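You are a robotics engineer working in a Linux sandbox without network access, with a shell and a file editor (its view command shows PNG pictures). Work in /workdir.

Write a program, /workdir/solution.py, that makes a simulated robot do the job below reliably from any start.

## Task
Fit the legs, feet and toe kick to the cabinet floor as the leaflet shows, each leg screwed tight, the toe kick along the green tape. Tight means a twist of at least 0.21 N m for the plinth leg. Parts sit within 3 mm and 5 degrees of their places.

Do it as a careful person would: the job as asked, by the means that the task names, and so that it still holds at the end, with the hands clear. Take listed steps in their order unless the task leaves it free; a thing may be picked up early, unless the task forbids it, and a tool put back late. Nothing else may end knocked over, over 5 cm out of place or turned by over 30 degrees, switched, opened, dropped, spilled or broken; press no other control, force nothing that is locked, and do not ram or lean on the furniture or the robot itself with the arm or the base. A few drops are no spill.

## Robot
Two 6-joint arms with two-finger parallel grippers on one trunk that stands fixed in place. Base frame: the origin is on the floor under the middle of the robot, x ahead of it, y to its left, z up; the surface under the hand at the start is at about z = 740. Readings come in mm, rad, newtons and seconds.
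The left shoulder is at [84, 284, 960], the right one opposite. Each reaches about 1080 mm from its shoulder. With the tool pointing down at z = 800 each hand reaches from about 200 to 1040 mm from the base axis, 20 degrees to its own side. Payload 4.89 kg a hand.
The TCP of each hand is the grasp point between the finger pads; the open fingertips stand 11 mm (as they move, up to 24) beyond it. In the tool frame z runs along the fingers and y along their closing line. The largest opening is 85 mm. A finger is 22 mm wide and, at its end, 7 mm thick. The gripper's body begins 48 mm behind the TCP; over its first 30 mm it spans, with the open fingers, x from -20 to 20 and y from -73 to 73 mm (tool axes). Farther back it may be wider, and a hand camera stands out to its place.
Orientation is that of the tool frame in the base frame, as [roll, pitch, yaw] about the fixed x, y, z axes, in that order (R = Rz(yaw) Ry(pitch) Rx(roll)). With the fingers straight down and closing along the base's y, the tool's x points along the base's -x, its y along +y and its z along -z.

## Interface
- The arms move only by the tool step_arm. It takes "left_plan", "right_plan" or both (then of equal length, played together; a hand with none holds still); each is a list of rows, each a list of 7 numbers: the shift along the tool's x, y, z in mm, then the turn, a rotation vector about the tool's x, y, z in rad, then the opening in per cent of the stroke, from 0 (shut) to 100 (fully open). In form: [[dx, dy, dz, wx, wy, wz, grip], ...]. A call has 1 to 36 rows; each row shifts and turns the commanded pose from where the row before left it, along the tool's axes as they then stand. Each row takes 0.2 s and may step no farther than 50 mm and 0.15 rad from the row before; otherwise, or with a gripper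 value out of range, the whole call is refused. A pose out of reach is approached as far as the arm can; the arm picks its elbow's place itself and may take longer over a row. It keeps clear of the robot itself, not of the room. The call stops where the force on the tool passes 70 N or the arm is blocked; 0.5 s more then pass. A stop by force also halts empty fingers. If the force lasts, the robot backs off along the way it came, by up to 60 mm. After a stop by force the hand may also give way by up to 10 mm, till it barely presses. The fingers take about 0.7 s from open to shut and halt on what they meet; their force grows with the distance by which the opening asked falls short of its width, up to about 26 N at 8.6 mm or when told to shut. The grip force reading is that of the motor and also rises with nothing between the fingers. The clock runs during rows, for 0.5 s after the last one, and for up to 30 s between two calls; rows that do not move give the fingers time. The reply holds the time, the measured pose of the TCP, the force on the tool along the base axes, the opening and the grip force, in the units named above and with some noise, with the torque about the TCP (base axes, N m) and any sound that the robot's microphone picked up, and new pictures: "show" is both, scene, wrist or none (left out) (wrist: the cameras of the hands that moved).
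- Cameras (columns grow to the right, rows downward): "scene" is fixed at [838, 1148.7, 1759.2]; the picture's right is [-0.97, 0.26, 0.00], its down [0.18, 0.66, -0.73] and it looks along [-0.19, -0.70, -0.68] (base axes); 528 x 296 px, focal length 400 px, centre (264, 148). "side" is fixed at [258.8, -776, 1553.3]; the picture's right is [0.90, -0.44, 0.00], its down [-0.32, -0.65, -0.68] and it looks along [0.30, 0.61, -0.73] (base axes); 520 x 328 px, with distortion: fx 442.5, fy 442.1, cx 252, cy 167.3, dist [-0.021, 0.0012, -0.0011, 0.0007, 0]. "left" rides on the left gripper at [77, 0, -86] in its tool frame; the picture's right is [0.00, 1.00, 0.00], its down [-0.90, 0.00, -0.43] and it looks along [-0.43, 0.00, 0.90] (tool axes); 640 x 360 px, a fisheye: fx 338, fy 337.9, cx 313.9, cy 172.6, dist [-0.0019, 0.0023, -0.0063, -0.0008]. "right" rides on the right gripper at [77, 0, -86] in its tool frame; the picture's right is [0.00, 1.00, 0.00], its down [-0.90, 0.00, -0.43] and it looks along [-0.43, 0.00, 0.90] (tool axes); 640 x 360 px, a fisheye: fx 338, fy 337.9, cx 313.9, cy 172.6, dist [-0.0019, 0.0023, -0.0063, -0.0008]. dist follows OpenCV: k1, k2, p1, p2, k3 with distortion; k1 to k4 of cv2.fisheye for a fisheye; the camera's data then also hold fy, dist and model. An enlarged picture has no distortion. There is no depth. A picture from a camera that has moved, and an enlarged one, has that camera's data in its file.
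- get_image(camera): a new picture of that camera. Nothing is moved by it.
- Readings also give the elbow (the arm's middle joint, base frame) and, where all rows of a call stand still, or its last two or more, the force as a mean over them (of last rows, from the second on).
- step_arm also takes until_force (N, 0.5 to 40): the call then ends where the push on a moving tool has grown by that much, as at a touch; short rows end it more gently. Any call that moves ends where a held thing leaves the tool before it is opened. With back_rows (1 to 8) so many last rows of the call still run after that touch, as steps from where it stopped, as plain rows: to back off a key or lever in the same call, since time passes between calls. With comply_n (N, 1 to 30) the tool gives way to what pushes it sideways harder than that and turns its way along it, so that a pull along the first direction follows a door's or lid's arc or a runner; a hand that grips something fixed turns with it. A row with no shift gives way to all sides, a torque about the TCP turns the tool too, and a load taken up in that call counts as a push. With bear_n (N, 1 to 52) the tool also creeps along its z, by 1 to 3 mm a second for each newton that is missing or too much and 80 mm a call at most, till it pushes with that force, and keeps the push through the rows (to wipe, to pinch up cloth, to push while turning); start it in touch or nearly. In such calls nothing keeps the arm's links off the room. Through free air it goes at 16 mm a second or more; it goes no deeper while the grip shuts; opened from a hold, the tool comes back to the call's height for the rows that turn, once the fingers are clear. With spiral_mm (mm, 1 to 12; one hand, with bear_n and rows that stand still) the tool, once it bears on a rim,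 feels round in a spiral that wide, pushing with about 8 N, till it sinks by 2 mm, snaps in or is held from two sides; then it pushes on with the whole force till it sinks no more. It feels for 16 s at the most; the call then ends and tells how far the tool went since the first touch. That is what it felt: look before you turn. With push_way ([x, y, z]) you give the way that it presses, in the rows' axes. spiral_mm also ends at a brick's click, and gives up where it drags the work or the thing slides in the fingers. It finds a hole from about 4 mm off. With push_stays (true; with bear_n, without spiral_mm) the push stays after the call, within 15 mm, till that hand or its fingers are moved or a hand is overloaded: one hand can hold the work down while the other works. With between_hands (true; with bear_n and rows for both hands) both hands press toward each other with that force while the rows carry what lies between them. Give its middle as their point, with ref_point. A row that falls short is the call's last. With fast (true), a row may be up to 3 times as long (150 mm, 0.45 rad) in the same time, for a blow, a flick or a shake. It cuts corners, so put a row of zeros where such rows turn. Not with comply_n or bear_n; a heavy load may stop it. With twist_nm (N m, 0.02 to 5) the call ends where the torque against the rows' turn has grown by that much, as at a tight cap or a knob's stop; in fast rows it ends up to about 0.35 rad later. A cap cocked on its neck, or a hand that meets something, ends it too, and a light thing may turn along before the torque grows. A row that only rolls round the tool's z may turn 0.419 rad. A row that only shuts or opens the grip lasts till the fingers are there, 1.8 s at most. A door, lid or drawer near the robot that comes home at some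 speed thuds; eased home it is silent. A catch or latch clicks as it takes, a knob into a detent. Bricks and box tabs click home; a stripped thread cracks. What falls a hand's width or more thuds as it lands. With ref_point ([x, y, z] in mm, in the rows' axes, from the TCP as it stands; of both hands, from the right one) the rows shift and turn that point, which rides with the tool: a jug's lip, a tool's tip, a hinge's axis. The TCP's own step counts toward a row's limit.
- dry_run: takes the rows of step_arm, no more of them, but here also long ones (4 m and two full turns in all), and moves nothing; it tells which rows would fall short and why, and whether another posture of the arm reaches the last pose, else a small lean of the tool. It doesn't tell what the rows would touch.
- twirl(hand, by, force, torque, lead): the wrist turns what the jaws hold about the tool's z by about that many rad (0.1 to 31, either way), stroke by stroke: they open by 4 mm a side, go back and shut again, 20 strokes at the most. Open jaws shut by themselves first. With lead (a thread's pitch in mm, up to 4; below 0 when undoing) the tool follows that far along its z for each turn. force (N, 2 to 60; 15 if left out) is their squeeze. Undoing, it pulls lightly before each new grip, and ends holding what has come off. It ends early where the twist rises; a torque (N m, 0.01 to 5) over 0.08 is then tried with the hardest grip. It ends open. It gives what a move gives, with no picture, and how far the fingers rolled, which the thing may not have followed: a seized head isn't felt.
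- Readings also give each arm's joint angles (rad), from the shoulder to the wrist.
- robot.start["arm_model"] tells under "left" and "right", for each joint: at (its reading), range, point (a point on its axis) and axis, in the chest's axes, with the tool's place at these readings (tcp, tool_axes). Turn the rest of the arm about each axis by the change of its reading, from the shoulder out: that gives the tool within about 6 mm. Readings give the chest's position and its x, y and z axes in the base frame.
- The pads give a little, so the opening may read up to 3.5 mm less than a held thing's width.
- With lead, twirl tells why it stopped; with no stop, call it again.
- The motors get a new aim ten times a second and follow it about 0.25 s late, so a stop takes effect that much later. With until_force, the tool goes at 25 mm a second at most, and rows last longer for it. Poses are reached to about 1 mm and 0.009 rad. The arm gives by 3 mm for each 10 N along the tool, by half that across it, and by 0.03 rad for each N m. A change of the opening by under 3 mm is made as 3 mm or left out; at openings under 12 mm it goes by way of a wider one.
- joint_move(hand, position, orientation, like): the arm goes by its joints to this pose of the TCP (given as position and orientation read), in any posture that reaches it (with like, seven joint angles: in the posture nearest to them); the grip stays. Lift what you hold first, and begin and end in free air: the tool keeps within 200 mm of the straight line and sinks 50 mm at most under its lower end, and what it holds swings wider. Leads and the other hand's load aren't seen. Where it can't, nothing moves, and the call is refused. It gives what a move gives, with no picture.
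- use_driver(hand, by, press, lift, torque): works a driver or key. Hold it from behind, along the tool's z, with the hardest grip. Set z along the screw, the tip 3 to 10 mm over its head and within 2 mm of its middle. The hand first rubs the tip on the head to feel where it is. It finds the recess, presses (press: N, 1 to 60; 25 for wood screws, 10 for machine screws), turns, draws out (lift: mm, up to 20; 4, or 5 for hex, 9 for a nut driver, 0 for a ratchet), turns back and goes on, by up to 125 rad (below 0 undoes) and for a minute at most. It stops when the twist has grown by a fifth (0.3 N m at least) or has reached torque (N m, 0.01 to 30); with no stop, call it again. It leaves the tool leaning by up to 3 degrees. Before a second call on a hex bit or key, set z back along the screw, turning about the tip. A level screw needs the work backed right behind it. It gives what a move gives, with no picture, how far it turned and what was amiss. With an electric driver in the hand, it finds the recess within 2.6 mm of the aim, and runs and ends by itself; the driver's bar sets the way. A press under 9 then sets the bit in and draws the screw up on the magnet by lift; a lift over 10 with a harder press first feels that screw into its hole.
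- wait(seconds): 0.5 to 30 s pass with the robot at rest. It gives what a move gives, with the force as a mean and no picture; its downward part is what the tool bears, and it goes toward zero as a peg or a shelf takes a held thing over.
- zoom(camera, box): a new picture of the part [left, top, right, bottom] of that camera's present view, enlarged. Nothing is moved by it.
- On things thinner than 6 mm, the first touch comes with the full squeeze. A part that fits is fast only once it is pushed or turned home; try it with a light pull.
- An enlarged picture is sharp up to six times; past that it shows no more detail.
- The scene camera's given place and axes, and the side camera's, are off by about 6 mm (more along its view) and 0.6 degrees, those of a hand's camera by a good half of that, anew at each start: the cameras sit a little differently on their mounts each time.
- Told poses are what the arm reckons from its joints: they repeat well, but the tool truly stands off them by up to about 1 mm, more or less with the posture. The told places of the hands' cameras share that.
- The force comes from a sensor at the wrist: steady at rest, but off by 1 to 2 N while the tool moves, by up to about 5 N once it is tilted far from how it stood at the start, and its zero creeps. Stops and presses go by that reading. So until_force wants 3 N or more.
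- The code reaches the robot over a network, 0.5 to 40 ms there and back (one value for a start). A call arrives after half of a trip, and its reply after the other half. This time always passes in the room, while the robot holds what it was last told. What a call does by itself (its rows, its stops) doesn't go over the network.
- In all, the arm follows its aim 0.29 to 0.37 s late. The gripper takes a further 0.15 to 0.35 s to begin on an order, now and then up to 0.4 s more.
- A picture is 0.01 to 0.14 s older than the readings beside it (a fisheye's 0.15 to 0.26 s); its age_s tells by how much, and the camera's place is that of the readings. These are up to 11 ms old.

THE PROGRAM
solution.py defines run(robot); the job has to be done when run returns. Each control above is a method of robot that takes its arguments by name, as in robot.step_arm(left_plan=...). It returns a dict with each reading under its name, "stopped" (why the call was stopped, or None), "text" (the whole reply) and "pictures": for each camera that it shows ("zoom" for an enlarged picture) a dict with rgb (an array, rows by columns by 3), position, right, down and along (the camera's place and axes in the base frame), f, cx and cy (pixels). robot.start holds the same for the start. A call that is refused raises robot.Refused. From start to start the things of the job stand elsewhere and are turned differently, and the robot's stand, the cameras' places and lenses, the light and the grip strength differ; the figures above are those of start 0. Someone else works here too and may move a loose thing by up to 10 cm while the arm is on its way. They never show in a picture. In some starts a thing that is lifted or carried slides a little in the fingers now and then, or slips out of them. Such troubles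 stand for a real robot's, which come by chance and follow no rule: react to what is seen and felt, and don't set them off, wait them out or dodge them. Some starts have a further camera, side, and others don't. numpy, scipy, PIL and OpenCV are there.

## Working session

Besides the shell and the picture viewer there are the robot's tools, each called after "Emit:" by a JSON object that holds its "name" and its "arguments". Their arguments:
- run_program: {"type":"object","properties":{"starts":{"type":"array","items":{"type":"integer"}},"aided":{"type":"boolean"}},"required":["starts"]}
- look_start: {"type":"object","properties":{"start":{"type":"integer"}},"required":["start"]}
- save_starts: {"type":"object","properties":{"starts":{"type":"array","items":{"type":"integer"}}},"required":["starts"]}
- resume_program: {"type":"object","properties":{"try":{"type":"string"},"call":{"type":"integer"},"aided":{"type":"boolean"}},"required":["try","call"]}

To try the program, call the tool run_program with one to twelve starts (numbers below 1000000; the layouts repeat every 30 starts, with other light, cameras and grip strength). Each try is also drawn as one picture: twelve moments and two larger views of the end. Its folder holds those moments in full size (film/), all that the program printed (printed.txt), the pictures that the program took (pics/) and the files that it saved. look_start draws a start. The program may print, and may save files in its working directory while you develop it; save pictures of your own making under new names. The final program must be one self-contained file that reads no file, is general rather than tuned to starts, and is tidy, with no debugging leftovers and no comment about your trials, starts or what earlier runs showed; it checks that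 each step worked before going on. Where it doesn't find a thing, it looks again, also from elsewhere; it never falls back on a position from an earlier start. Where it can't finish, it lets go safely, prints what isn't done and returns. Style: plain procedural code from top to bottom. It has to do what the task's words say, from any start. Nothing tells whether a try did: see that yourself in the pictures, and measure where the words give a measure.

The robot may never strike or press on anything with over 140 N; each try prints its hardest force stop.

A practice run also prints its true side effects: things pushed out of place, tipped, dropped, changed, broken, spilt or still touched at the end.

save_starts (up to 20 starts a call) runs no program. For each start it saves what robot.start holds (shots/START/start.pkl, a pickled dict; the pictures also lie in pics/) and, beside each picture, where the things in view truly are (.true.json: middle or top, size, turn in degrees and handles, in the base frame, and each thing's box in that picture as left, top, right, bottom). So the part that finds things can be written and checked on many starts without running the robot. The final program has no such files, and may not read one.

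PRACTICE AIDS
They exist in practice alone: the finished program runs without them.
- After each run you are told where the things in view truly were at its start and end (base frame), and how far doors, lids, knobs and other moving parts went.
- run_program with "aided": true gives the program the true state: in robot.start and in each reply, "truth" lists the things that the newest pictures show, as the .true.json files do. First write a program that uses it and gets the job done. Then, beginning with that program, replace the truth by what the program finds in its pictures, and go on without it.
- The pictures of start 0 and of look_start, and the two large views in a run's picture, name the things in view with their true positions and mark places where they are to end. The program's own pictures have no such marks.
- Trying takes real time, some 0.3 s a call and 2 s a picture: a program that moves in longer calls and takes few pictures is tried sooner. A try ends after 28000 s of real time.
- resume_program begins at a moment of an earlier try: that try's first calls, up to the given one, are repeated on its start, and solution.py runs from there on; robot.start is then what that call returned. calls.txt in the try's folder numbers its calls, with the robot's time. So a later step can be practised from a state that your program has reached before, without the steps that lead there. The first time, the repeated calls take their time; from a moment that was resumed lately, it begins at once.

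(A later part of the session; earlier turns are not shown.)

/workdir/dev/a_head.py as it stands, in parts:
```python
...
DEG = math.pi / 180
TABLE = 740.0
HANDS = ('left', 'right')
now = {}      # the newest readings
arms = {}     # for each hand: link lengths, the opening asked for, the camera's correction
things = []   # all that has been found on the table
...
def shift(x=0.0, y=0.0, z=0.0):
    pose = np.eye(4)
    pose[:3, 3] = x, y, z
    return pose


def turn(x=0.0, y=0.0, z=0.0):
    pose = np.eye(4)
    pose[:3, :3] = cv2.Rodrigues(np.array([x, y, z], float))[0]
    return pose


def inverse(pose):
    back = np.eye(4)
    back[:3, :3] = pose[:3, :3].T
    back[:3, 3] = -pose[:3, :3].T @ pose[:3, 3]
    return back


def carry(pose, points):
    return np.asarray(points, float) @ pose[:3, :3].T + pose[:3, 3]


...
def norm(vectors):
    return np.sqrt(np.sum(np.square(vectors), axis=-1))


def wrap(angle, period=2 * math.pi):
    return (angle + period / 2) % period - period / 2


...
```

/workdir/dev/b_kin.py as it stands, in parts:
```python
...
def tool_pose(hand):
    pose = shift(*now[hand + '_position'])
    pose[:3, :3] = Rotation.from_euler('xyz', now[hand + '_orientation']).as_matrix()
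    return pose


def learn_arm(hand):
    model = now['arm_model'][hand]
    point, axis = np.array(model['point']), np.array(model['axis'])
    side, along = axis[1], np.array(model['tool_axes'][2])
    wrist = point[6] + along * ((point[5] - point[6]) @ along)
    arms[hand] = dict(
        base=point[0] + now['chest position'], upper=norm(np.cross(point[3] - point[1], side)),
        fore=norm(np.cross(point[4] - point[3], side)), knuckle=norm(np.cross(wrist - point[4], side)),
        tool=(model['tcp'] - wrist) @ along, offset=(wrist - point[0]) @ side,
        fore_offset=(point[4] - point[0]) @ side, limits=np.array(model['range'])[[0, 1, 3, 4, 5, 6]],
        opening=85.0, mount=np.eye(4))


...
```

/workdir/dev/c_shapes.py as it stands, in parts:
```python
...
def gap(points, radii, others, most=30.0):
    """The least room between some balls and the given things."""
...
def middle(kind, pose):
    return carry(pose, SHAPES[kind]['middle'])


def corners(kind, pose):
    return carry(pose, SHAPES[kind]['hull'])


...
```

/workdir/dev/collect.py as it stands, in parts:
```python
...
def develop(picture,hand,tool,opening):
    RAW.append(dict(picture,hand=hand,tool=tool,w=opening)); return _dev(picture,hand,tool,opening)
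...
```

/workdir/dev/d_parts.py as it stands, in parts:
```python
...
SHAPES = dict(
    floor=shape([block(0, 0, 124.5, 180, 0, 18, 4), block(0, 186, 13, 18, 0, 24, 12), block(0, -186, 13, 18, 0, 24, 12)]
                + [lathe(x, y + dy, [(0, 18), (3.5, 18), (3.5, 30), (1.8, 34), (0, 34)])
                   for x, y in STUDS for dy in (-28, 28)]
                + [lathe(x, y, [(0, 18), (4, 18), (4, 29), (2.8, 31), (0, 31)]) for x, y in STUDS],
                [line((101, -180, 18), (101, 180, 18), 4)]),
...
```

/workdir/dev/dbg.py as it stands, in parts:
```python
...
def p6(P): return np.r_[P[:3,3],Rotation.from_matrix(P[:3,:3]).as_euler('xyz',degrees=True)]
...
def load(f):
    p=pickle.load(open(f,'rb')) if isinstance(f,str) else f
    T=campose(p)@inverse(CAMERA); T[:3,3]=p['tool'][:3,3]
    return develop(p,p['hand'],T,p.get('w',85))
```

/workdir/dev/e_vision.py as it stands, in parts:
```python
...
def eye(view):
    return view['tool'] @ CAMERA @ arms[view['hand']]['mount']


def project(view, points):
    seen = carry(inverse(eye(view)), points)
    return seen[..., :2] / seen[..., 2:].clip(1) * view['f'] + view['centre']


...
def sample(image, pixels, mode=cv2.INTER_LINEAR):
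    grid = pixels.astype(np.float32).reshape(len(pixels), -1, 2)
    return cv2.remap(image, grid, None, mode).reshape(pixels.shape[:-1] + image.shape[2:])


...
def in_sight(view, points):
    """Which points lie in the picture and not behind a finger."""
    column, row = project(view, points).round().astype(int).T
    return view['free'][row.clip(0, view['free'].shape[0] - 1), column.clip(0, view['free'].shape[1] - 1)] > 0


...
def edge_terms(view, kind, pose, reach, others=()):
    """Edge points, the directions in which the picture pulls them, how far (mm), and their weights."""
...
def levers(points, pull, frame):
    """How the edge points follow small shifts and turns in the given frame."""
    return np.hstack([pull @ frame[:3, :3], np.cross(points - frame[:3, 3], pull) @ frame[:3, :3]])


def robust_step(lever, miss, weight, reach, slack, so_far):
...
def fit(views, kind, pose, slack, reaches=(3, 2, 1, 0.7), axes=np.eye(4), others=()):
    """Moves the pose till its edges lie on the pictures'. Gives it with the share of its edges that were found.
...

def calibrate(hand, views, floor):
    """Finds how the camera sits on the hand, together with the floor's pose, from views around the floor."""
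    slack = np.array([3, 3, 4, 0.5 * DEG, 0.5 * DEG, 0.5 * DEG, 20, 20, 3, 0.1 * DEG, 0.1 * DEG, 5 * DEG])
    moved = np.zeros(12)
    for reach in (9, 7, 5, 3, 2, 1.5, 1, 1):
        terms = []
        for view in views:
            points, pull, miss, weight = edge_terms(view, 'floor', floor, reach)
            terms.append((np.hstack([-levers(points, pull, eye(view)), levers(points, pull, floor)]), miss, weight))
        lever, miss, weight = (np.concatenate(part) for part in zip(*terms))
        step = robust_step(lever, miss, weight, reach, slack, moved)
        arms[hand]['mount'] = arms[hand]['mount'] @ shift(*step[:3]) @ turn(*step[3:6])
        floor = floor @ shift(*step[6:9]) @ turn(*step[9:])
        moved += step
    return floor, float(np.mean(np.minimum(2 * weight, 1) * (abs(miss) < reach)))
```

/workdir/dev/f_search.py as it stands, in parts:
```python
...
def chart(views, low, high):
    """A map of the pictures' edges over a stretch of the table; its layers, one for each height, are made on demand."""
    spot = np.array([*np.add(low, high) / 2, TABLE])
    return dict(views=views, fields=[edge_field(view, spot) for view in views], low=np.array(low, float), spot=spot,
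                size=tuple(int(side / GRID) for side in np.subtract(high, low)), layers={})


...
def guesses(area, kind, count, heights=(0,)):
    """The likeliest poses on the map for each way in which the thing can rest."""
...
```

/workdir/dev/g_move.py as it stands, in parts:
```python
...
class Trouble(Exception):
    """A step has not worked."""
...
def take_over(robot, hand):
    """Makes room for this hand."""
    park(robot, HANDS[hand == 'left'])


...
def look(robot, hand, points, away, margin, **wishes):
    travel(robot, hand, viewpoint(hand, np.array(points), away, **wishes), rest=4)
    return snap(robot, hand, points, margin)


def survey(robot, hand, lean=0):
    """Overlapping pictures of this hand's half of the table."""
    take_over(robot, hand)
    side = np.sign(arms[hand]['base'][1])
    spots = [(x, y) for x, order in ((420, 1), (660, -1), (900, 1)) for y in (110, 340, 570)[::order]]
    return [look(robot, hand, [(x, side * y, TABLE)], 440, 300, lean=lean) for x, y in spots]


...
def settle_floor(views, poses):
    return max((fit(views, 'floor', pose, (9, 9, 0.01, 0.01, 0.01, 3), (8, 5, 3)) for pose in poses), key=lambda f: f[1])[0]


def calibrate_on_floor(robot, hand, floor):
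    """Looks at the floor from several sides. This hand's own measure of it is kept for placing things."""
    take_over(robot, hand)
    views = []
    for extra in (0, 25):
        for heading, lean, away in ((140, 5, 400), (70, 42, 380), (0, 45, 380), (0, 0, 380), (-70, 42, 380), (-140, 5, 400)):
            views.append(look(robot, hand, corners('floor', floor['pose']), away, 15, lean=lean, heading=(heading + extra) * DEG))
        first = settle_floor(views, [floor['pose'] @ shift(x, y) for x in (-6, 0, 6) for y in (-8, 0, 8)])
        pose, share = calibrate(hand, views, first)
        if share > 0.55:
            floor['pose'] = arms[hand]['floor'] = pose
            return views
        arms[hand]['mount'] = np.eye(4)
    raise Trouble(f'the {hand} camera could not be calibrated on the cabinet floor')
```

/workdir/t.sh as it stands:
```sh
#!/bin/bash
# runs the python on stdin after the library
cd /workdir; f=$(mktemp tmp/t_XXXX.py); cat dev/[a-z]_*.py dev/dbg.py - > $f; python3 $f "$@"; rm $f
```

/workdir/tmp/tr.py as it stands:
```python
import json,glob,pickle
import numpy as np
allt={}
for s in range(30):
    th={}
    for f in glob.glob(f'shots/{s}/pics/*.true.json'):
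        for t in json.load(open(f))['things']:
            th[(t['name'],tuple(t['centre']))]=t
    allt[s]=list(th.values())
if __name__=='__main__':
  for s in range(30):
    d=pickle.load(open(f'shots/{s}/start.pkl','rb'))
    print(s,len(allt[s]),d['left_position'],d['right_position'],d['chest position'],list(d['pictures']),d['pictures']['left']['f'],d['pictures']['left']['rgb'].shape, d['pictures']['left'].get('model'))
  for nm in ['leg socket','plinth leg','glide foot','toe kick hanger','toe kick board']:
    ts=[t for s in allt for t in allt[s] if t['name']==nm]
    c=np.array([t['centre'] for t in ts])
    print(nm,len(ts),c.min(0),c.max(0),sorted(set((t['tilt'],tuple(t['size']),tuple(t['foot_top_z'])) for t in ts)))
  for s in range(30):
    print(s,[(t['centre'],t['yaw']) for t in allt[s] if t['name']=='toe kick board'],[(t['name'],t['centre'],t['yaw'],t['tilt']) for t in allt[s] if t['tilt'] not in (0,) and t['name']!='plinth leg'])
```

```bash
cd /workdir && cat >> dev/dbg.py <<'E'
SURVEYS=sorted(glob.glob('/workdir/runs/01[123]_start*/survey.pkl'),key=lambda f:int(f.split('start')[1].split('/')[0])%30)
def scene(k):
    RAW,A,T=pickle.load(open(SURVEYS[k] if isinstance(k,int) else k,'rb'))
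    for h in HANDS: arms[h].update(A[h])
    V=[develop(p,p['hand'],p['tool'],p['w']) for p in RAW]
    things[:]=[dict(kind='floor',pose=arms['left']['floor'])]
    return V,T
E
./t.sh <<'E'
def calib2(hand, views, floor, zs, ts):
    slack = np.array([3, 3, 4, 0.5 * DEG, 0.5 * DEG, 0.5 * DEG, 20, 20, zs, ts * DEG, ts * DEG, 5 * DEG])
    moved = np.zeros(12)
    for reach in (5,3, 2, 1.5, 1.5, 1):
        terms = []
        for view in views:
            points, pull, miss, weight = edge_terms(view, 'floor', floor, reach)
            terms.append((np.hstack([-levers(points, pull, eye(view)), levers(points, pull, floor)]), miss, weight))
        lever, miss, weight = (np.concatenate(part) for part in zip(*terms))
        step = robust_step(lever, miss, weight, reach, slack, moved)
        arms[hand]['mount'] = arms[hand]['mount'] @ shift(*step[:3]) @ turn(*step[3:6])
        floor = floor @ shift(*step[6:9]) @ turn(*step[9:])
        moved += step
    return floor, float(np.mean(np.minimum(2 * weight, 1) * (abs(miss) < reach)))
for k in (0,13,12):
    V,T=scene(k)
    for h,C in (('right',V[18:24]),('left',V[24:30])):
        F=arms[h]['floor']; print(k,h,p6(F),p6(arms[h]['mount']))
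        for v in C:
            P,s=fit([v],'floor',F,(9,9,9,2,2,2),(2,1,1,.7)); print('   ',p6(inverse(F)@P),round(s,2))
E
```

```text
0 right [588.49  69.8  739.49  -0.04   0.08  -0.31] [ 1.63 -0.71  0.5   0.14 -0.03  0.28]
    [-0.11 -0.16 -0.17  0.13  0.03 -0.01] 0.8
    [0.28 0.27 0.08 0.17 0.25 0.04] 0.8
    [ 0.   -0.18 -0.34  0.1   0.03  0.03] 0.81
    [ 0.    0.18  0.21 -0.01  0.16 -0.02] 0.8
    [ 0.    0.1   0.06 -0.01 -0.01  0.  ] 0.79
    [ 0.03 -0.1   0.08  0.02  0.02  0.03] 0.81
0 left [587.61  70.93 741.17   0.18   0.17  -0.49] [-0.14 -0.66 -1.98  0.14  0.23  0.69]
    [-0.61 -0.29 -0.5   0.2  -0.09  0.01] 0.8
    [ 0.14 -0.14  0.47  0.12  0.17 -0.03] 0.81
    [ 0.26  0.27 -0.68  0.14  0.    0.01] 0.81
    [-0.02  0.63  0.5  -0.2   0.15 -0.03] 0.82
    [ 0.03 -0.31 -0.72 -0.12  0.05 -0.04] 0.78
    [ 0.07 -0.08 -0.11  0.14  0.13  0.02] 0.81
13 right [688.98 -30.4  739.62  -0.09   0.05   0.47] [ 0.73 -0.93  1.73 -0.01  0.17 -0.29]
    [-0.01 -0.14 -0.05 -0.02  0.05 -0.01] 0.8
    [ 0.01  0.08 -0.2   0.05  0.    0.05] 0.77
    [ 0.06 -0.11 -0.03 -0.02 -0.04  0.02] 0.78
    [-0.03 -0.22 -0.1   0.17  0.19  0.  ] 0.77
    [ 0.22  0.25  0.07 -0.    0.14 -0.  ] 0.79
    [-0.25  0.32 -0.19 -0.06 -0.11  0.02] 0.79
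13 left [689.53 -29.86 740.31  -0.11   0.07   0.75] [-2.05 -1.82 -1.05  0.11  0.08 -0.6 ]
    [ 0.2   0.04 -0.22 -0.1   0.06 -0.03] 0.75
    [-0.13 -0.01 -0.06  0.06 -0.04  0.05] 0.77
    [ 0.04 -0.09  0.03 -0.02 -0.01  0.03] 0.77
    [-0.05 -0.32 -0.27  0.33  0.17 -0.  ] 0.75
    [0.18 0.22 0.15 0.03 0.14 0.04] 0.77
    [-0.28  0.05 -0.04 -0.06 -0.28  0.  ] 0.78
12 right [739.17 -80.08 739.59  -0.     0.     0.17] [-0.57 -3.4   2.36  0.23  0.12  0.12]
    [-0.04  0.07 -0.27  0.    0.05 -0.01] 0.75
    [-0.   -0.03  0.04  0.02  0.04  0.03] 0.75
    [-0.11 -0.01  0.16 -0.05  0.02 -0.03] 0.78
    [-0.16 -0.07 -0.16  0.03  0.17 -0.02] 0.76
    [ 0.3  -0.05 -0.15 -0.02  0.13 -0.02] 0.79
    [-0.16  0.09 -0.48 -0.03  0.03  0.03] 0.77
12 left [739.24 -79.4  738.11   0.06   0.08   0.1 ] [ 0.25  4.28 -0.33 -0.36  0.31  0.01]
    [-0.09 -0.01 -0.56 -0.01  0.09 -0.  ] 0.74
    [-0.13 -0.13  0.33 -0.    0.11 -0.02] 0.73
    [-0.06  0.18  0.13 -0.01 -0.01 -0.02] 0.8
    [-0.01 -0.11  0.16  0.01  0.11 -0.02] 0.79
    [-0.08 -0.04 -0.16 -0.03  0.11 -0.02] 0.78
    [ 0.05  0.   -0.05  0.02  0.    0.02] 0.79
```

```bash
cd /workdir && time ./t.sh <<'E'
def calib2(hand, views, floor, zs, ts):
    slack = np.array([3, 3, 4, 0.5 * DEG, 0.5 * DEG, 0.5 * DEG, 20, 20, zs, ts * DEG, ts * DEG, 5 * DEG])
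    moved = np.zeros(12)
    for reach in (4, 2, 1.5, 1.5):
        terms = []
        for view in views:
            points, pull, miss, weight = edge_terms(view, 'floor', floor, reach)
            terms.append((np.hstack([-levers(points, pull, eye(view)), levers(points, pull, floor)]), miss, weight))
        lever, miss, weight = (np.concatenate(part) for part in zip(*terms))
        step = robust_step(lever, miss, weight, reach*2, slack, moved)
        arms[hand]['mount'] = arms[hand]['mount'] @ shift(*step[:3]) @ turn(*step[3:6])
        floor = floor @ shift(*step[6:9]) @ turn(*step[9:])
        moved += step
    return floor, float(np.mean(np.minimum(2 * weight, 1) * (abs(miss) < reach)))
R={}
def err(F):
    p=p6(F); return np.r_[wrap(p[0]-589.3,50),wrap(p[1]-70,50),p[2]-740,p[3:]]
for k in range(0,30,1):
    V,T=scene(k)
    for h,C,S in (('right',V[18:24],V[9:18]),('left',V[24:30],V[:9])):
        F=arms[h]['floor']; M=arms[h]['mount']; F0=shift(*F[:2,3],740)@turn(z=p6(F)[5]*DEG)
        R.setdefault('old',[]).append(np.r_[err(F),p6(M)])
        for name,views in (('fix',C),('fix+survey',C+S)):
            arms[h]['mount']=M; P,s=calib2(h,views,F0,0.001,0.0001); R.setdefault(name,[]).append(np.r_[err(P),p6(arms[h]['mount'])])
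for n,r in R.items():
    r=np.array(r); print(n,'\n mean',r.mean(0),'\n std',r.std(0),'\n max',abs(r).max(0),'\n L-R',(r[::2]-r[1::2]).std(0)[:6], np.corrcoef(r[:,5],r[:,11])[0,1])
E
```

```text
old 
 mean [ 0.07 -0.05 -0.22  0.01  0.01  0.    0.    0.02  0.14  0.04  0.03 -0.02] 
 std [0.47 0.53 0.48 0.08 0.06 0.24 2.35 2.05 3.75 0.21 0.24 0.27] 
 max [1.69 1.48 1.89 0.23 0.17 0.75 5.62 4.28 8.56 0.68 0.61 0.69] 
 L-R [0.57 0.66 0.61 0.07 0.05 0.2 ] -0.7150371508368372
fix 
 mean [ 0.03 -0.05 -0.    0.    0.    0.02  0.    0.17 -0.02  0.05  0.03 -0.03] 
 std [0.48 0.52 0.   0.   0.   0.19 2.37 2.21 3.68 0.22 0.24 0.25] 
 max [1.61 1.43 0.   0.   0.   0.61 5.78 5.59 8.73 0.66 0.57 0.56] 
 L-R [0.59 0.64 0.   0.   0.   0.17] -0.6399733439592007
fix+survey 
 mean [ 0.02 -0.06 -0.    0.    0.   -0.01  0.02  0.13  0.01  0.05  0.02 -0.  ] 
 std [0.48 0.51 0.   0.   0.   0.05 2.28 2.31 3.68 0.22 0.22 0.18] 
 max [1.71 1.44 0.   0.   0.   0.14 6.25 6.08 8.7  0.67 0.49 0.44] 
 L-R [0.59 0.62 0.   0.   0.   0.06] 0.09833840834752931
real	1m19.535s
user	1m19.239s
sys	0m0.435s
```

```bash
cd /workdir && python3 - <<'E'
s=open('dev/e_vision.py').read()
i=s.index('def calibrate(')
s=s[:i]+'''def calibrate(hand, views, floor):
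    """Finds how the camera sits on the hand, together with the floor's pose, from views around the floor."""
    slack = np.array([3, 3, 4, 0.5 * DEG, 0.5 * DEG, 0.5 * DEG, 20, 20, 0.3, 1e-6, 1e-6, 5 * DEG])
    moved = np.zeros(12)
    for reach in (9, 7, 5, 3, 2, 1.5, 1.5):
        terms = []
        for view in views:
            points, pull, miss, weight = edge_terms(view, 'floor', floor, reach)
            terms.append((np.hstack([-levers(points, pull, eye(view)), levers(points, pull, floor)]), miss, weight))
        lever, miss, weight = (np.concatenate(part) for part in zip(*terms))
        step = robust_step(lever, miss, weight, reach + 1.5, slack, moved)
        arms[hand]['mount'] = arms[hand]['mount'] @ shift(*step[:3]) @ turn(*step[3:6])
        floor = floor @ shift(*step[6:9]) @ turn(*step[9:])
        moved += step
    return floor, float(np.mean(np.minimum(2 * weight, 1) * (abs(miss) < reach)))
'''
open('dev/e_vision.py','w').write(s)
s=open('dev/g_move.py').read()
i=s.index('def calibrate_on_floor(')
s=s[:i]+'''def calibrate_on_floor(robot, hand, floor, views):
    """Looks at the floor from several sides, and corrects this arm's camera and readings to agree with it."""
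    take_over(robot, hand)
    for extra in (0, 25):
        for heading, lean, away in ((140, 5, 400), (70, 42, 380), (0, 45, 380), (-70, 42, 380), (-140, 5, 400)):
            views.append(look(robot, hand, corners('floor', floor['pose']), away, 15, lean=lean, heading=(heading + extra) * DEG))
        first = settle_floor(views[-5:], [floor['pose'] @ shift(x, y) for x in (-6, 0, 6) for y in (-8, 0, 8)])
        pose, share = calibrate(hand, views, first)
        if share > 0.5:
            if 'share' not in floor:
                floor.update(pose=shift(z=TABLE - pose[2, 3]) @ pose, share=share)
            arms[hand]['correction'] = floor['pose'][:3, 3] - pose[:3, 3]
            for view in views:
                view['tool'] = shift(*arms[hand]['correction']) @ view['tool']
            return
        arms[hand]['mount'] = np.eye(4)
    raise Trouble(f'the {hand} camera could not be calibrated on the cabinet floor')
'''
open('dev/g_move.py','w').write(s)
s=open('dev/b_kin.py').read()
s=s.replace("pose = shift(*now[hand + '_position'])","pose = shift(*now[hand + '_position'] + arms[hand]['correction'])")
s=s.replace("opening=85.0, mount=np.eye(4))","opening=85.0, mount=np.eye(4), correction=np.zeros(3))")
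open('dev/b_kin.py','w').write(s)
E
cat > tmp/prep.py <<'E'
out=[]
for k in range(30):
    V,T=scene(k); row={}
    for h,C in (('right',V[9:24]),('left',V[:9]+V[24:30])):
        F=arms[h]['floor']; arms[h]['mount']=np.eye(4)
        F0=settle_floor(C[-6:],[shift(*F[:2,3],740)@turn(z=p6(F)[5]*DEG)@shift(x,y) for x in (-6,0,6) for y in (-8,0,8)])
        P,s=calibrate(h,C,F0)
        row.setdefault('floor',shift(z=740-P[2,3])@P)
        row[h]=dict(mount=arms[h]['mount'],correction=row['floor'][:3,3]-P[:3,3]); row[h+'s']=s
    out.append(row)
pickle.dump(out,open('tmp/cal.pkl','wb'))
print(np.std([r['right']['correction'] for r in out],0),np.std([r['left']['correction'] for r in out],0),np.mean([r['left']['correction'] for r in out],0),sorted(round(r[h+'s'],2) for r in out for h in HANDS)[:10])
E
time ./t.sh < tmp/prep.py
python3 - <<'E'
s=open('/workdir/dev/dbg.py').read()
i=s.index('def scene(')
s=s[:i]+'''CAL=pickle.load(open('/workdir/tmp/cal.pkl','rb'))
sys.path.insert(0,'/workdir/tmp')
from tr import allt
NAMES={'leg socket':'socket','plinth leg':'leg','glide foot':'foot','toe kick hanger':'hanger','toe kick board':'board','cabinet leg leaflet':'leaflet'}
def scene(k):
    RAW,A,T=pickle.load(open(SURVEYS[k],'rb'))
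    for h in HANDS: arms[h].update(A[h]); arms[h].update(CAL[k][h])
    V=[develop(p,p['hand'],shift(*arms[p['hand']]['correction'])@p['tool'],p['w']) for i,p in enumerate(RAW) if i not in (21,27)]
    things[:]=[dict(kind='floor',pose=CAL[k]['floor'])]
    F=CAL[k]['floor']
    T=[(NAMES[t['name']],np.array(t['centre'],float),t) for t in allt[k]]
    T+=[('leg_rack',carry(F,(145,324,6)),{}),('foot_rack',carry(F,(113.5,-307,12)),{}),('stand',carry(F,(50.5,-439,10)),{})]
    return V,T
def miss_of(T,kind,pose): return min([norm(middle(kind,pose)[:2]-c[:2]) for k,c,_ in T if k==kind],default=-1)
'''
open('/workdir/dev/dbg.py','w').write(s)
E
```

```text
[0.  0.  0.4] [0.58 0.62 0.47] [ 0.08 -0.17  0.17] [0.81, 0.82, 0.82, 0.82, 0.83, 0.83, 0.83, 0.83, 0.83, 0.83]
real	4m35.571s
user	4m35.236s
sys	0m0.418s
```

```bash
cd /workdir && cat > tmp/d1.py <<'E'
def best_views(views,kind,pose,n=4):
    pts=corners(kind,pose)[::3]; c=middle(kind,pose)
    sc=[(in_sight(v,pts).mean()-norm(eye(v)[:2,3]-c[:2])/2000,i) for i,v in enumerate(views)]
    return [views[i] for s,i in sorted(sc,reverse=True)[:n] if s>0.2]
for k in map(int,sys.argv[1:]):
    V,T=scene(k); t=time.time()
    top=[v for v in V if eye(v)[2,2]<-0.85]
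    area=chart(top,(230,-770),(1130,730)); print('scene',k,len(top),time.time()-t)
    F=things[0]['pose']
    things.append(dict(kind='leaflet',pose=F@shift(275)))
    for kind,n in (('leg_rack',1),('foot_rack',1),('socket',4),('foot',4),('hanger',2),('leg',4)):
        t=time.time(); G=sorted(guesses(area,kind,40),key=lambda g:-g[0]); t=time.time()-t
        G=[g for g in G if gap(carry(g[1],SHAPES[kind]['edges'][::3,:3]),0,things)>-4][:n+6]
        R=[]
        for s,P in G:
            Q,sh=fit(best_views(V,kind,P),kind,P,(3,3,.01,.01,.01,8),(3,2,1.2),others=things)
            R.append((sh,s,miss_of(T,kind,Q),Q))
        R.sort(key=lambda r:-r[0])
        print(' ',kind,round(t,1),' '.join(f"{'*' if m<8 else ''}{sh:.2f}/{s:.2f}" for sh,s,m,Q in R))
        things+= [dict(kind=kind,pose=r[3]) for r in R[:n]]
E
./t.sh 1 4 < tmp/d1.py > tmp/o1 & ./t.sh 20 21 < tmp/d1.py > tmp/o2; wait; cat tmp/o1 tmp/o2
```

```text
scene 1 22 0.5150265693664551
  leg_rack 1.5 *0.52/0.58 0.38/0.24 0.36/0.20 0.36/0.19 0.34/0.21 0.24/0.18 0.22/0.24
  foot_rack 0.9 *0.69/0.56 0.33/0.22 0.33/0.21 0.27/0.22 0.26/0.24 0.24/0.23 0.23/0.20
  socket 5.5 *0.83/0.51 *0.83/0.52 *0.81/0.53 *0.63/0.50 0.42/0.44 0.35/0.44 0.34/0.44 0.32/0.44 0.31/0.44 0.30/0.45
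  foot 4.7 *0.81/0.59 *0.65/0.64 *0.61/0.63 0.46/0.44 *0.45/0.63 0.44/0.41 0.42/0.41 0.32/0.41 0.30/0.44 0.27/0.45
  hanger 1.2 *0.84/0.62 *0.73/0.61 0.61/0.52 0.60/0.49 0.59/0.50 0.57/0.50 0.34/0.43 0.34/0.43
  leg 1.7 *0.78/0.61 *0.75/0.55 *0.72/0.42 *0.72/0.49 0.41/0.31 0.32/0.31 0.32/0.31 0.27/0.33 0.24/0.42 0.00/0.44
scene 4 22 0.5062248706817627
  leg_rack 1.6 *0.69/0.56 0.32/0.20 0.29/0.21 0.27/0.20 0.26/0.20 0.22/0.22 0.21/0.18
  foot_rack 0.9 *0.57/0.48 0.36/0.22 0.36/0.25 0.27/0.23 0.25/0.18 0.23/0.19 0.23/0.20
  socket 5.5 *0.87/0.57 *0.86/0.57 *0.85/0.52 *0.77/0.55 0.48/0.53 0.36/0.51 0.24/0.53 0.16/0.51 0.15/0.52 0.13/0.51
  foot 4.7 *0.84/0.64 *0.82/0.64 *0.70/0.61 0.47/0.44 0.45/0.45 0.42/0.44 *0.37/0.53 0.36/0.36 0.32/0.41 0.31/0.48
  hanger 1.2 *0.81/0.60 *0.80/0.64 0.62/0.52 0.60/0.50 0.60/0.51 0.30/0.43 0.30/0.44 0.27/0.43
  leg 1.7 *0.94/0.56 *0.62/0.52 *0.61/0.55 0.60/0.48 *0.60/0.49 0.44/0.35 0.41/0.39 0.40/0.37 0.00/0.37 0.00/0.35
scene 20 22 0.5206954479217529
  leg_rack 1.5 *0.70/0.56 0.31/0.19 0.30/0.22 0.26/0.20 0.25/0.22 0.24/0.22 0.21/0.21
  foot_rack 0.9 *0.75/0.60 0.32/0.20 0.31/0.22 0.26/0.24 0.26/0.19 0.25/0.21 0.25/0.19
  socket 5.5 *0.89/0.56 *0.88/0.47 *0.87/0.53 *0.79/0.58 0.51/0.46 0.23/0.46 0.22/0.45 0.21/0.46 0.21/0.46 0.19/0.45
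  foot 4.7 *0.82/0.58 *0.78/0.58 *0.75/0.60 *0.70/0.64 0.50/0.40 0.48/0.45 0.45/0.40 0.41/0.39 0.31/0.44 0.23/0.40
  hanger 1.2 *0.79/0.64 *0.74/0.63 0.64/0.51 0.62/0.51 0.58/0.52 0.57/0.51 0.55/0.50 0.34/0.46
  leg 1.7 *0.89/0.49 *0.85/0.45 *0.54/0.44 *0.53/0.39 0.49/0.37 0.46/0.37 0.45/0.36 0.45/0.37 0.42/0.43 0.18/0.53
scene 21 22 0.5470197200775146
  leg_rack 1.6 *0.68/0.55 0.32/0.19 0.28/0.26 0.28/0.18 0.24/0.21 0.22/0.19 0.18/0.19
  foot_rack 0.9 *0.64/0.55 0.37/0.19 0.27/0.22 0.27/0.25 0.25/0.21 0.25/0.17 0.24/0.18
  socket 5.6 *0.87/0.51 *0.84/0.51 *0.82/0.51 *0.70/0.50 0.28/0.37 0.28/0.37 0.25/0.39 0.24/0.38 0.24/0.38 0.23/0.39
  foot 4.6 *0.84/0.49 *0.82/0.52 *0.67/0.53 *0.48/0.50 0.46/0.44 0.44/0.43 0.30/0.51 0.29/0.44 0.26/0.48 0.21/0.40
  hanger 1.2 *0.87/0.61 *0.82/0.55 0.64/0.52 0.62/0.47 0.42/0.46 0.36/0.48 0.36/0.45 0.27/0.45
  leg 1.7 *0.91/0.59 *0.83/0.50 *0.74/0.53 *0.70/0.53 0.49/0.37 0.45/0.32 0.41/0.38 0.34/0.33 0.26/0.40 0.20/0.43
```

```bash
cd /workdir && ./t.sh <<'E'
import colorsys
R={}
for k in range(30):
    V,T=scene(k); RAW=[p for i,p in enumerate(pickle.load(open(SURVEYS[k],'rb'))[0]) if i not in (21,27)]
    F=things[0]['pose']
    for h in HANDS:
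        wh=[];wd=[]
        for v,p in zip(V,RAW):
            if v['hand']!=h: continue
            pts=carry(F,[(x,y,18) for x in (-40,0,40) for y in (-60,0,60)])
            ok=in_sight(v,pts)
            if ok.sum()>3: wh.append(np.median(sample(p['rgb'],project(v,pts[ok])),0))
            wd.append(np.median(p['rgb'][:400:4,::4].reshape(-1,3),0))
        wh=np.array(wh); wd=np.array(wd)
        if k<3 or k in (20,21): print(k,h,wh[:,1],wd[:,1])
        print(k,h[0],np.median(wh,0),np.median(wd[:6],0),np.log(np.median(wd[:6],0)/np.median(wh,0)),end=' | ' if h=='left' else '\n')
E
```

```text
0 left [178.  203.5 188.  196.  177.  193.  200.  192. ] [157. 167. 151. 149. 168. 177. 160. 154. 148. 172. 166. 158. 184. 163.]
0 l [189.5 192.5 192.5] [170.5 162.  142. ] [-0.11 -0.17 -0.3 ] | 0 right [203. 178. 202. 194. 190. 202.] [165. 167. 167. 158. 162. 155. 157. 150. 148. 154. 184. 160. 177. 173.]
0 r [194.5 198.  198.5] [172.5 163.5 142. ] [-0.12 -0.19 -0.33]
1 left [189. 196. 193. 215. 198. 208.] [181. 183. 189. 165. 175. 160. 166. 167. 162. 174. 185. 183. 182. 176.]
1 l [204.5 197.  189. ] [196.  178.  147.5] [-0.04 -0.1  -0.25] | 1 right [196. 207. 203. 188. 187. 196. 202. 202.] [171. 168. 167. 184. 166. 173. 164. 155. 162. 165. 173. 166. 186. 176.]
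1 r [202.25 199.   192.  ] [183.5 169.5 143.5] [-0.1  -0.16 -0.29]
2 left [206.  181.5 186.  174.  196.  175.  183. ] [162. 175. 174. 172. 202. 187. 142. 155. 156. 170. 167. 175. 166. 168.]
2 l [173. 183. 189.] [171.  174.5 165. ] [-0.01 -0.05 -0.14] | 2 right [197. 209. 210. 210. 214. 215. 192.] [171. 194. 171. 183. 182. 181. 167. 172. 165. 191. 199. 193. 204. 175.]
2 r [207. 210. 208.] [187.  181.5 163. ] [-0.1  -0.15 -0.24]
3 l [207. 199. 186.] [193.5 174.5 142. ] [-0.07 -0.13 -0.27] | 3 r [207. 200. 193.] [194. 175. 148.] [-0.06 -0.13 -0.27]
4 l [182. 184. 188.] [166.  157.  140.5] [-0.09 -0.16 -0.29] | 4 r [187.  185.5 183.5] [167.5 155.5 134. ] [-0.11 -0.18 -0.31]
5 l [210.5 208.5 198.5] [191.  176.5 144.5] [-0.1  -0.17 -0.32] | 5 r [187.5 181.  170.5] [174.5 157.  127. ] [-0.07 -0.14 -0.29]
6 l [206. 205. 201.] [189.5 178.  152.5] [-0.08 -0.14 -0.28] | 6 r [215. 211. 208.] [190. 174. 148.] [-0.12 -0.19 -0.34]
7 l [204. 198. 190.] [190.5 174.  145. ] [-0.07 -0.13 -0.27] | 7 r [165. 168. 167.] [153.5 148.5 126. ] [-0.07 -0.12 -0.28]
8 l [188. 183. 174.] [174. 158. 127.] [-0.08 -0.15 -0.31] | 8 r [221. 195. 172.] [198.  162.  119.5] [-0.11 -0.19 -0.36]
9 l [206. 202. 189.] [188.5 173.  134.5] [-0.09 -0.15 -0.34] | 9 r [204. 199. 188.] [188. 171. 135.] [-0.08 -0.15 -0.33]
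10 l [229. 229. 220.] [200.5 188.5 157. ] [-0.13 -0.19 -0.34] | 10 r [173. 171. 166.] [164.  152.5 130. ] [-0.05 -0.11 -0.24]
11 l [184. 186. 188.] [171.5 164.  146.5] [-0.07 -0.13 -0.25] | 11 r [205. 204. 201.] [191.  180.5 157. ] [-0.07 -0.12 -0.25]
12 l [196.5 193.5 190.5] [175.  165.5 146.5] [-0.12 -0.16 -0.26] | 12 r [207. 209. 204.] [200.5 192.5 167. ] [-0.03 -0.08 -0.2 ]
13 l [213. 204. 197.] [195. 177. 150.] [-0.09 -0.14 -0.27] | 13 r [178. 173. 169.] [163.5 150.5 129.5] [-0.08 -0.14 -0.27]
14 l [186. 197. 199.] [172.5 171.5 155.5] [-0.08 -0.14 -0.25] | 14 r [217. 212. 209.] [199.5 183.  161. ] [-0.08 -0.15 -0.26]
15 l [189.  185.5 180.5] [176.5 162.5 138. ] [-0.07 -0.13 -0.27] | 15 r [220. 217. 214.] [205.5 190.  166.5] [-0.07 -0.13 -0.25]
16 l [206. 198. 189.] [189.5 171.5 142.5] [-0.08 -0.14 -0.28] | 16 r [214. 209. 204.] [194. 177. 147.] [-0.1  -0.17 -0.33]
17 l [200.5 196.  188.5] [194.5 179.5 149.5] [-0.03 -0.09 -0.23] | 17 r [191.  191.5 188. ] [180.5 169.5 146. ] [-0.06 -0.12 -0.25]
18 l [194. 188. 181.] [181.5 166.  138.5] [-0.07 -0.12 -0.27] | 18 r [175. 179. 173.] [167.5 160.5 134.5] [-0.04 -0.11 -0.25]
19 l [173.5 175.5 174. ] [159.5 150.  127.5] [-0.08 -0.16 -0.31] | 19 r [185. 182. 178.] [168.5 154.  129. ] [-0.09 -0.17 -0.32]
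20 left [204. 198. 201. 187. 202. 204. 191.] [159. 182. 166. 161. 186. 180. 164. 152. 154. 180. 177. 174. 189. 168.]
20 l [196. 201. 199.] [178.5 173.  151. ] [-0.09 -0.15 -0.28] | 20 right [162. 160. 150. 152. 150. 152.] [147. 153. 138. 132. 145. 137. 120. 131. 135. 137. 140. 132. 145. 134.]
20 r [156.5 152.  148. ] [154.5 141.5 119. ] [-0.01 -0.07 -0.22]
21 left [195. 203. 178. 203. 180. 201. 196.] [172. 177. 174. 162. 167. 174. 160. 169. 162. 157. 194. 155. 189. 169.]
21 l [198.  196.  190.5] [184.5 173.  147.5] [-0.07 -0.12 -0.26] | 21 right [202. 215. 204. 215. 203. 185. 201.] [173. 165. 185. 181. 175. 178. 177. 165. 163. 178. 200. 177. 174. 178.]
21 r [204. 203. 255.] [187.5 176.5 255. ] [-0.08 -0.14  0.  ]
22 l [212. 202. 190.] [203.5 180.5 147.5] [-0.04 -0.11 -0.25] | 22 r [188.5 184.5 180. ] [171.5 157.5 132.5] [-0.09 -0.16 -0.31]
23 l [188.5 186.  179.5] [179.  166.5 138. ] [-0.05 -0.11 -0.26] | 23 r [193.5 180.5 166.5] [183.5 161.5 128.5] [-0.05 -0.11 -0.26]
24 l [201.  198.  189.5] [184. 170. 140.] [-0.09 -0.15 -0.3 ] | 24 r [214. 201. 188.] [201.5 178.  144. ] [-0.06 -0.12 -0.27]
25 l [159.5 153.  148. ] [144.5 127.  107.5] [-0.1  -0.19 -0.32] | 25 r [197. 188. 182.] [180. 159. 133.] [-0.09 -0.17 -0.31]
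26 l [199. 195. 190.] [187.5 174.5 150. ] [-0.06 -0.11 -0.24] | 26 r [214.  210.5 207. ] [203.5 188.  160. ] [-0.05 -0.11 -0.26]
27 l [225.5 214.  198. ] [208.  186.5 149.5] [-0.08 -0.14 -0.28] | 27 r [194.25 195.5  187.  ] [177. 167. 138.] [-0.09 -0.16 -0.3 ]
28 l [182. 186. 182.] [171.  165.  138.5] [-0.06 -0.12 -0.27] | 28 r [235.  221.5 206. ] [218.5 193.  153.5] [-0.07 -0.14 -0.29]
29 l [194.5 188.5 178. ] [192.5 176.  143.5] [-0.01 -0.07 -0.22] | 29 r [211.25 203.5  191.  ] [204.  185.5 149. ] [-0.03 -0.09 -0.25]
```

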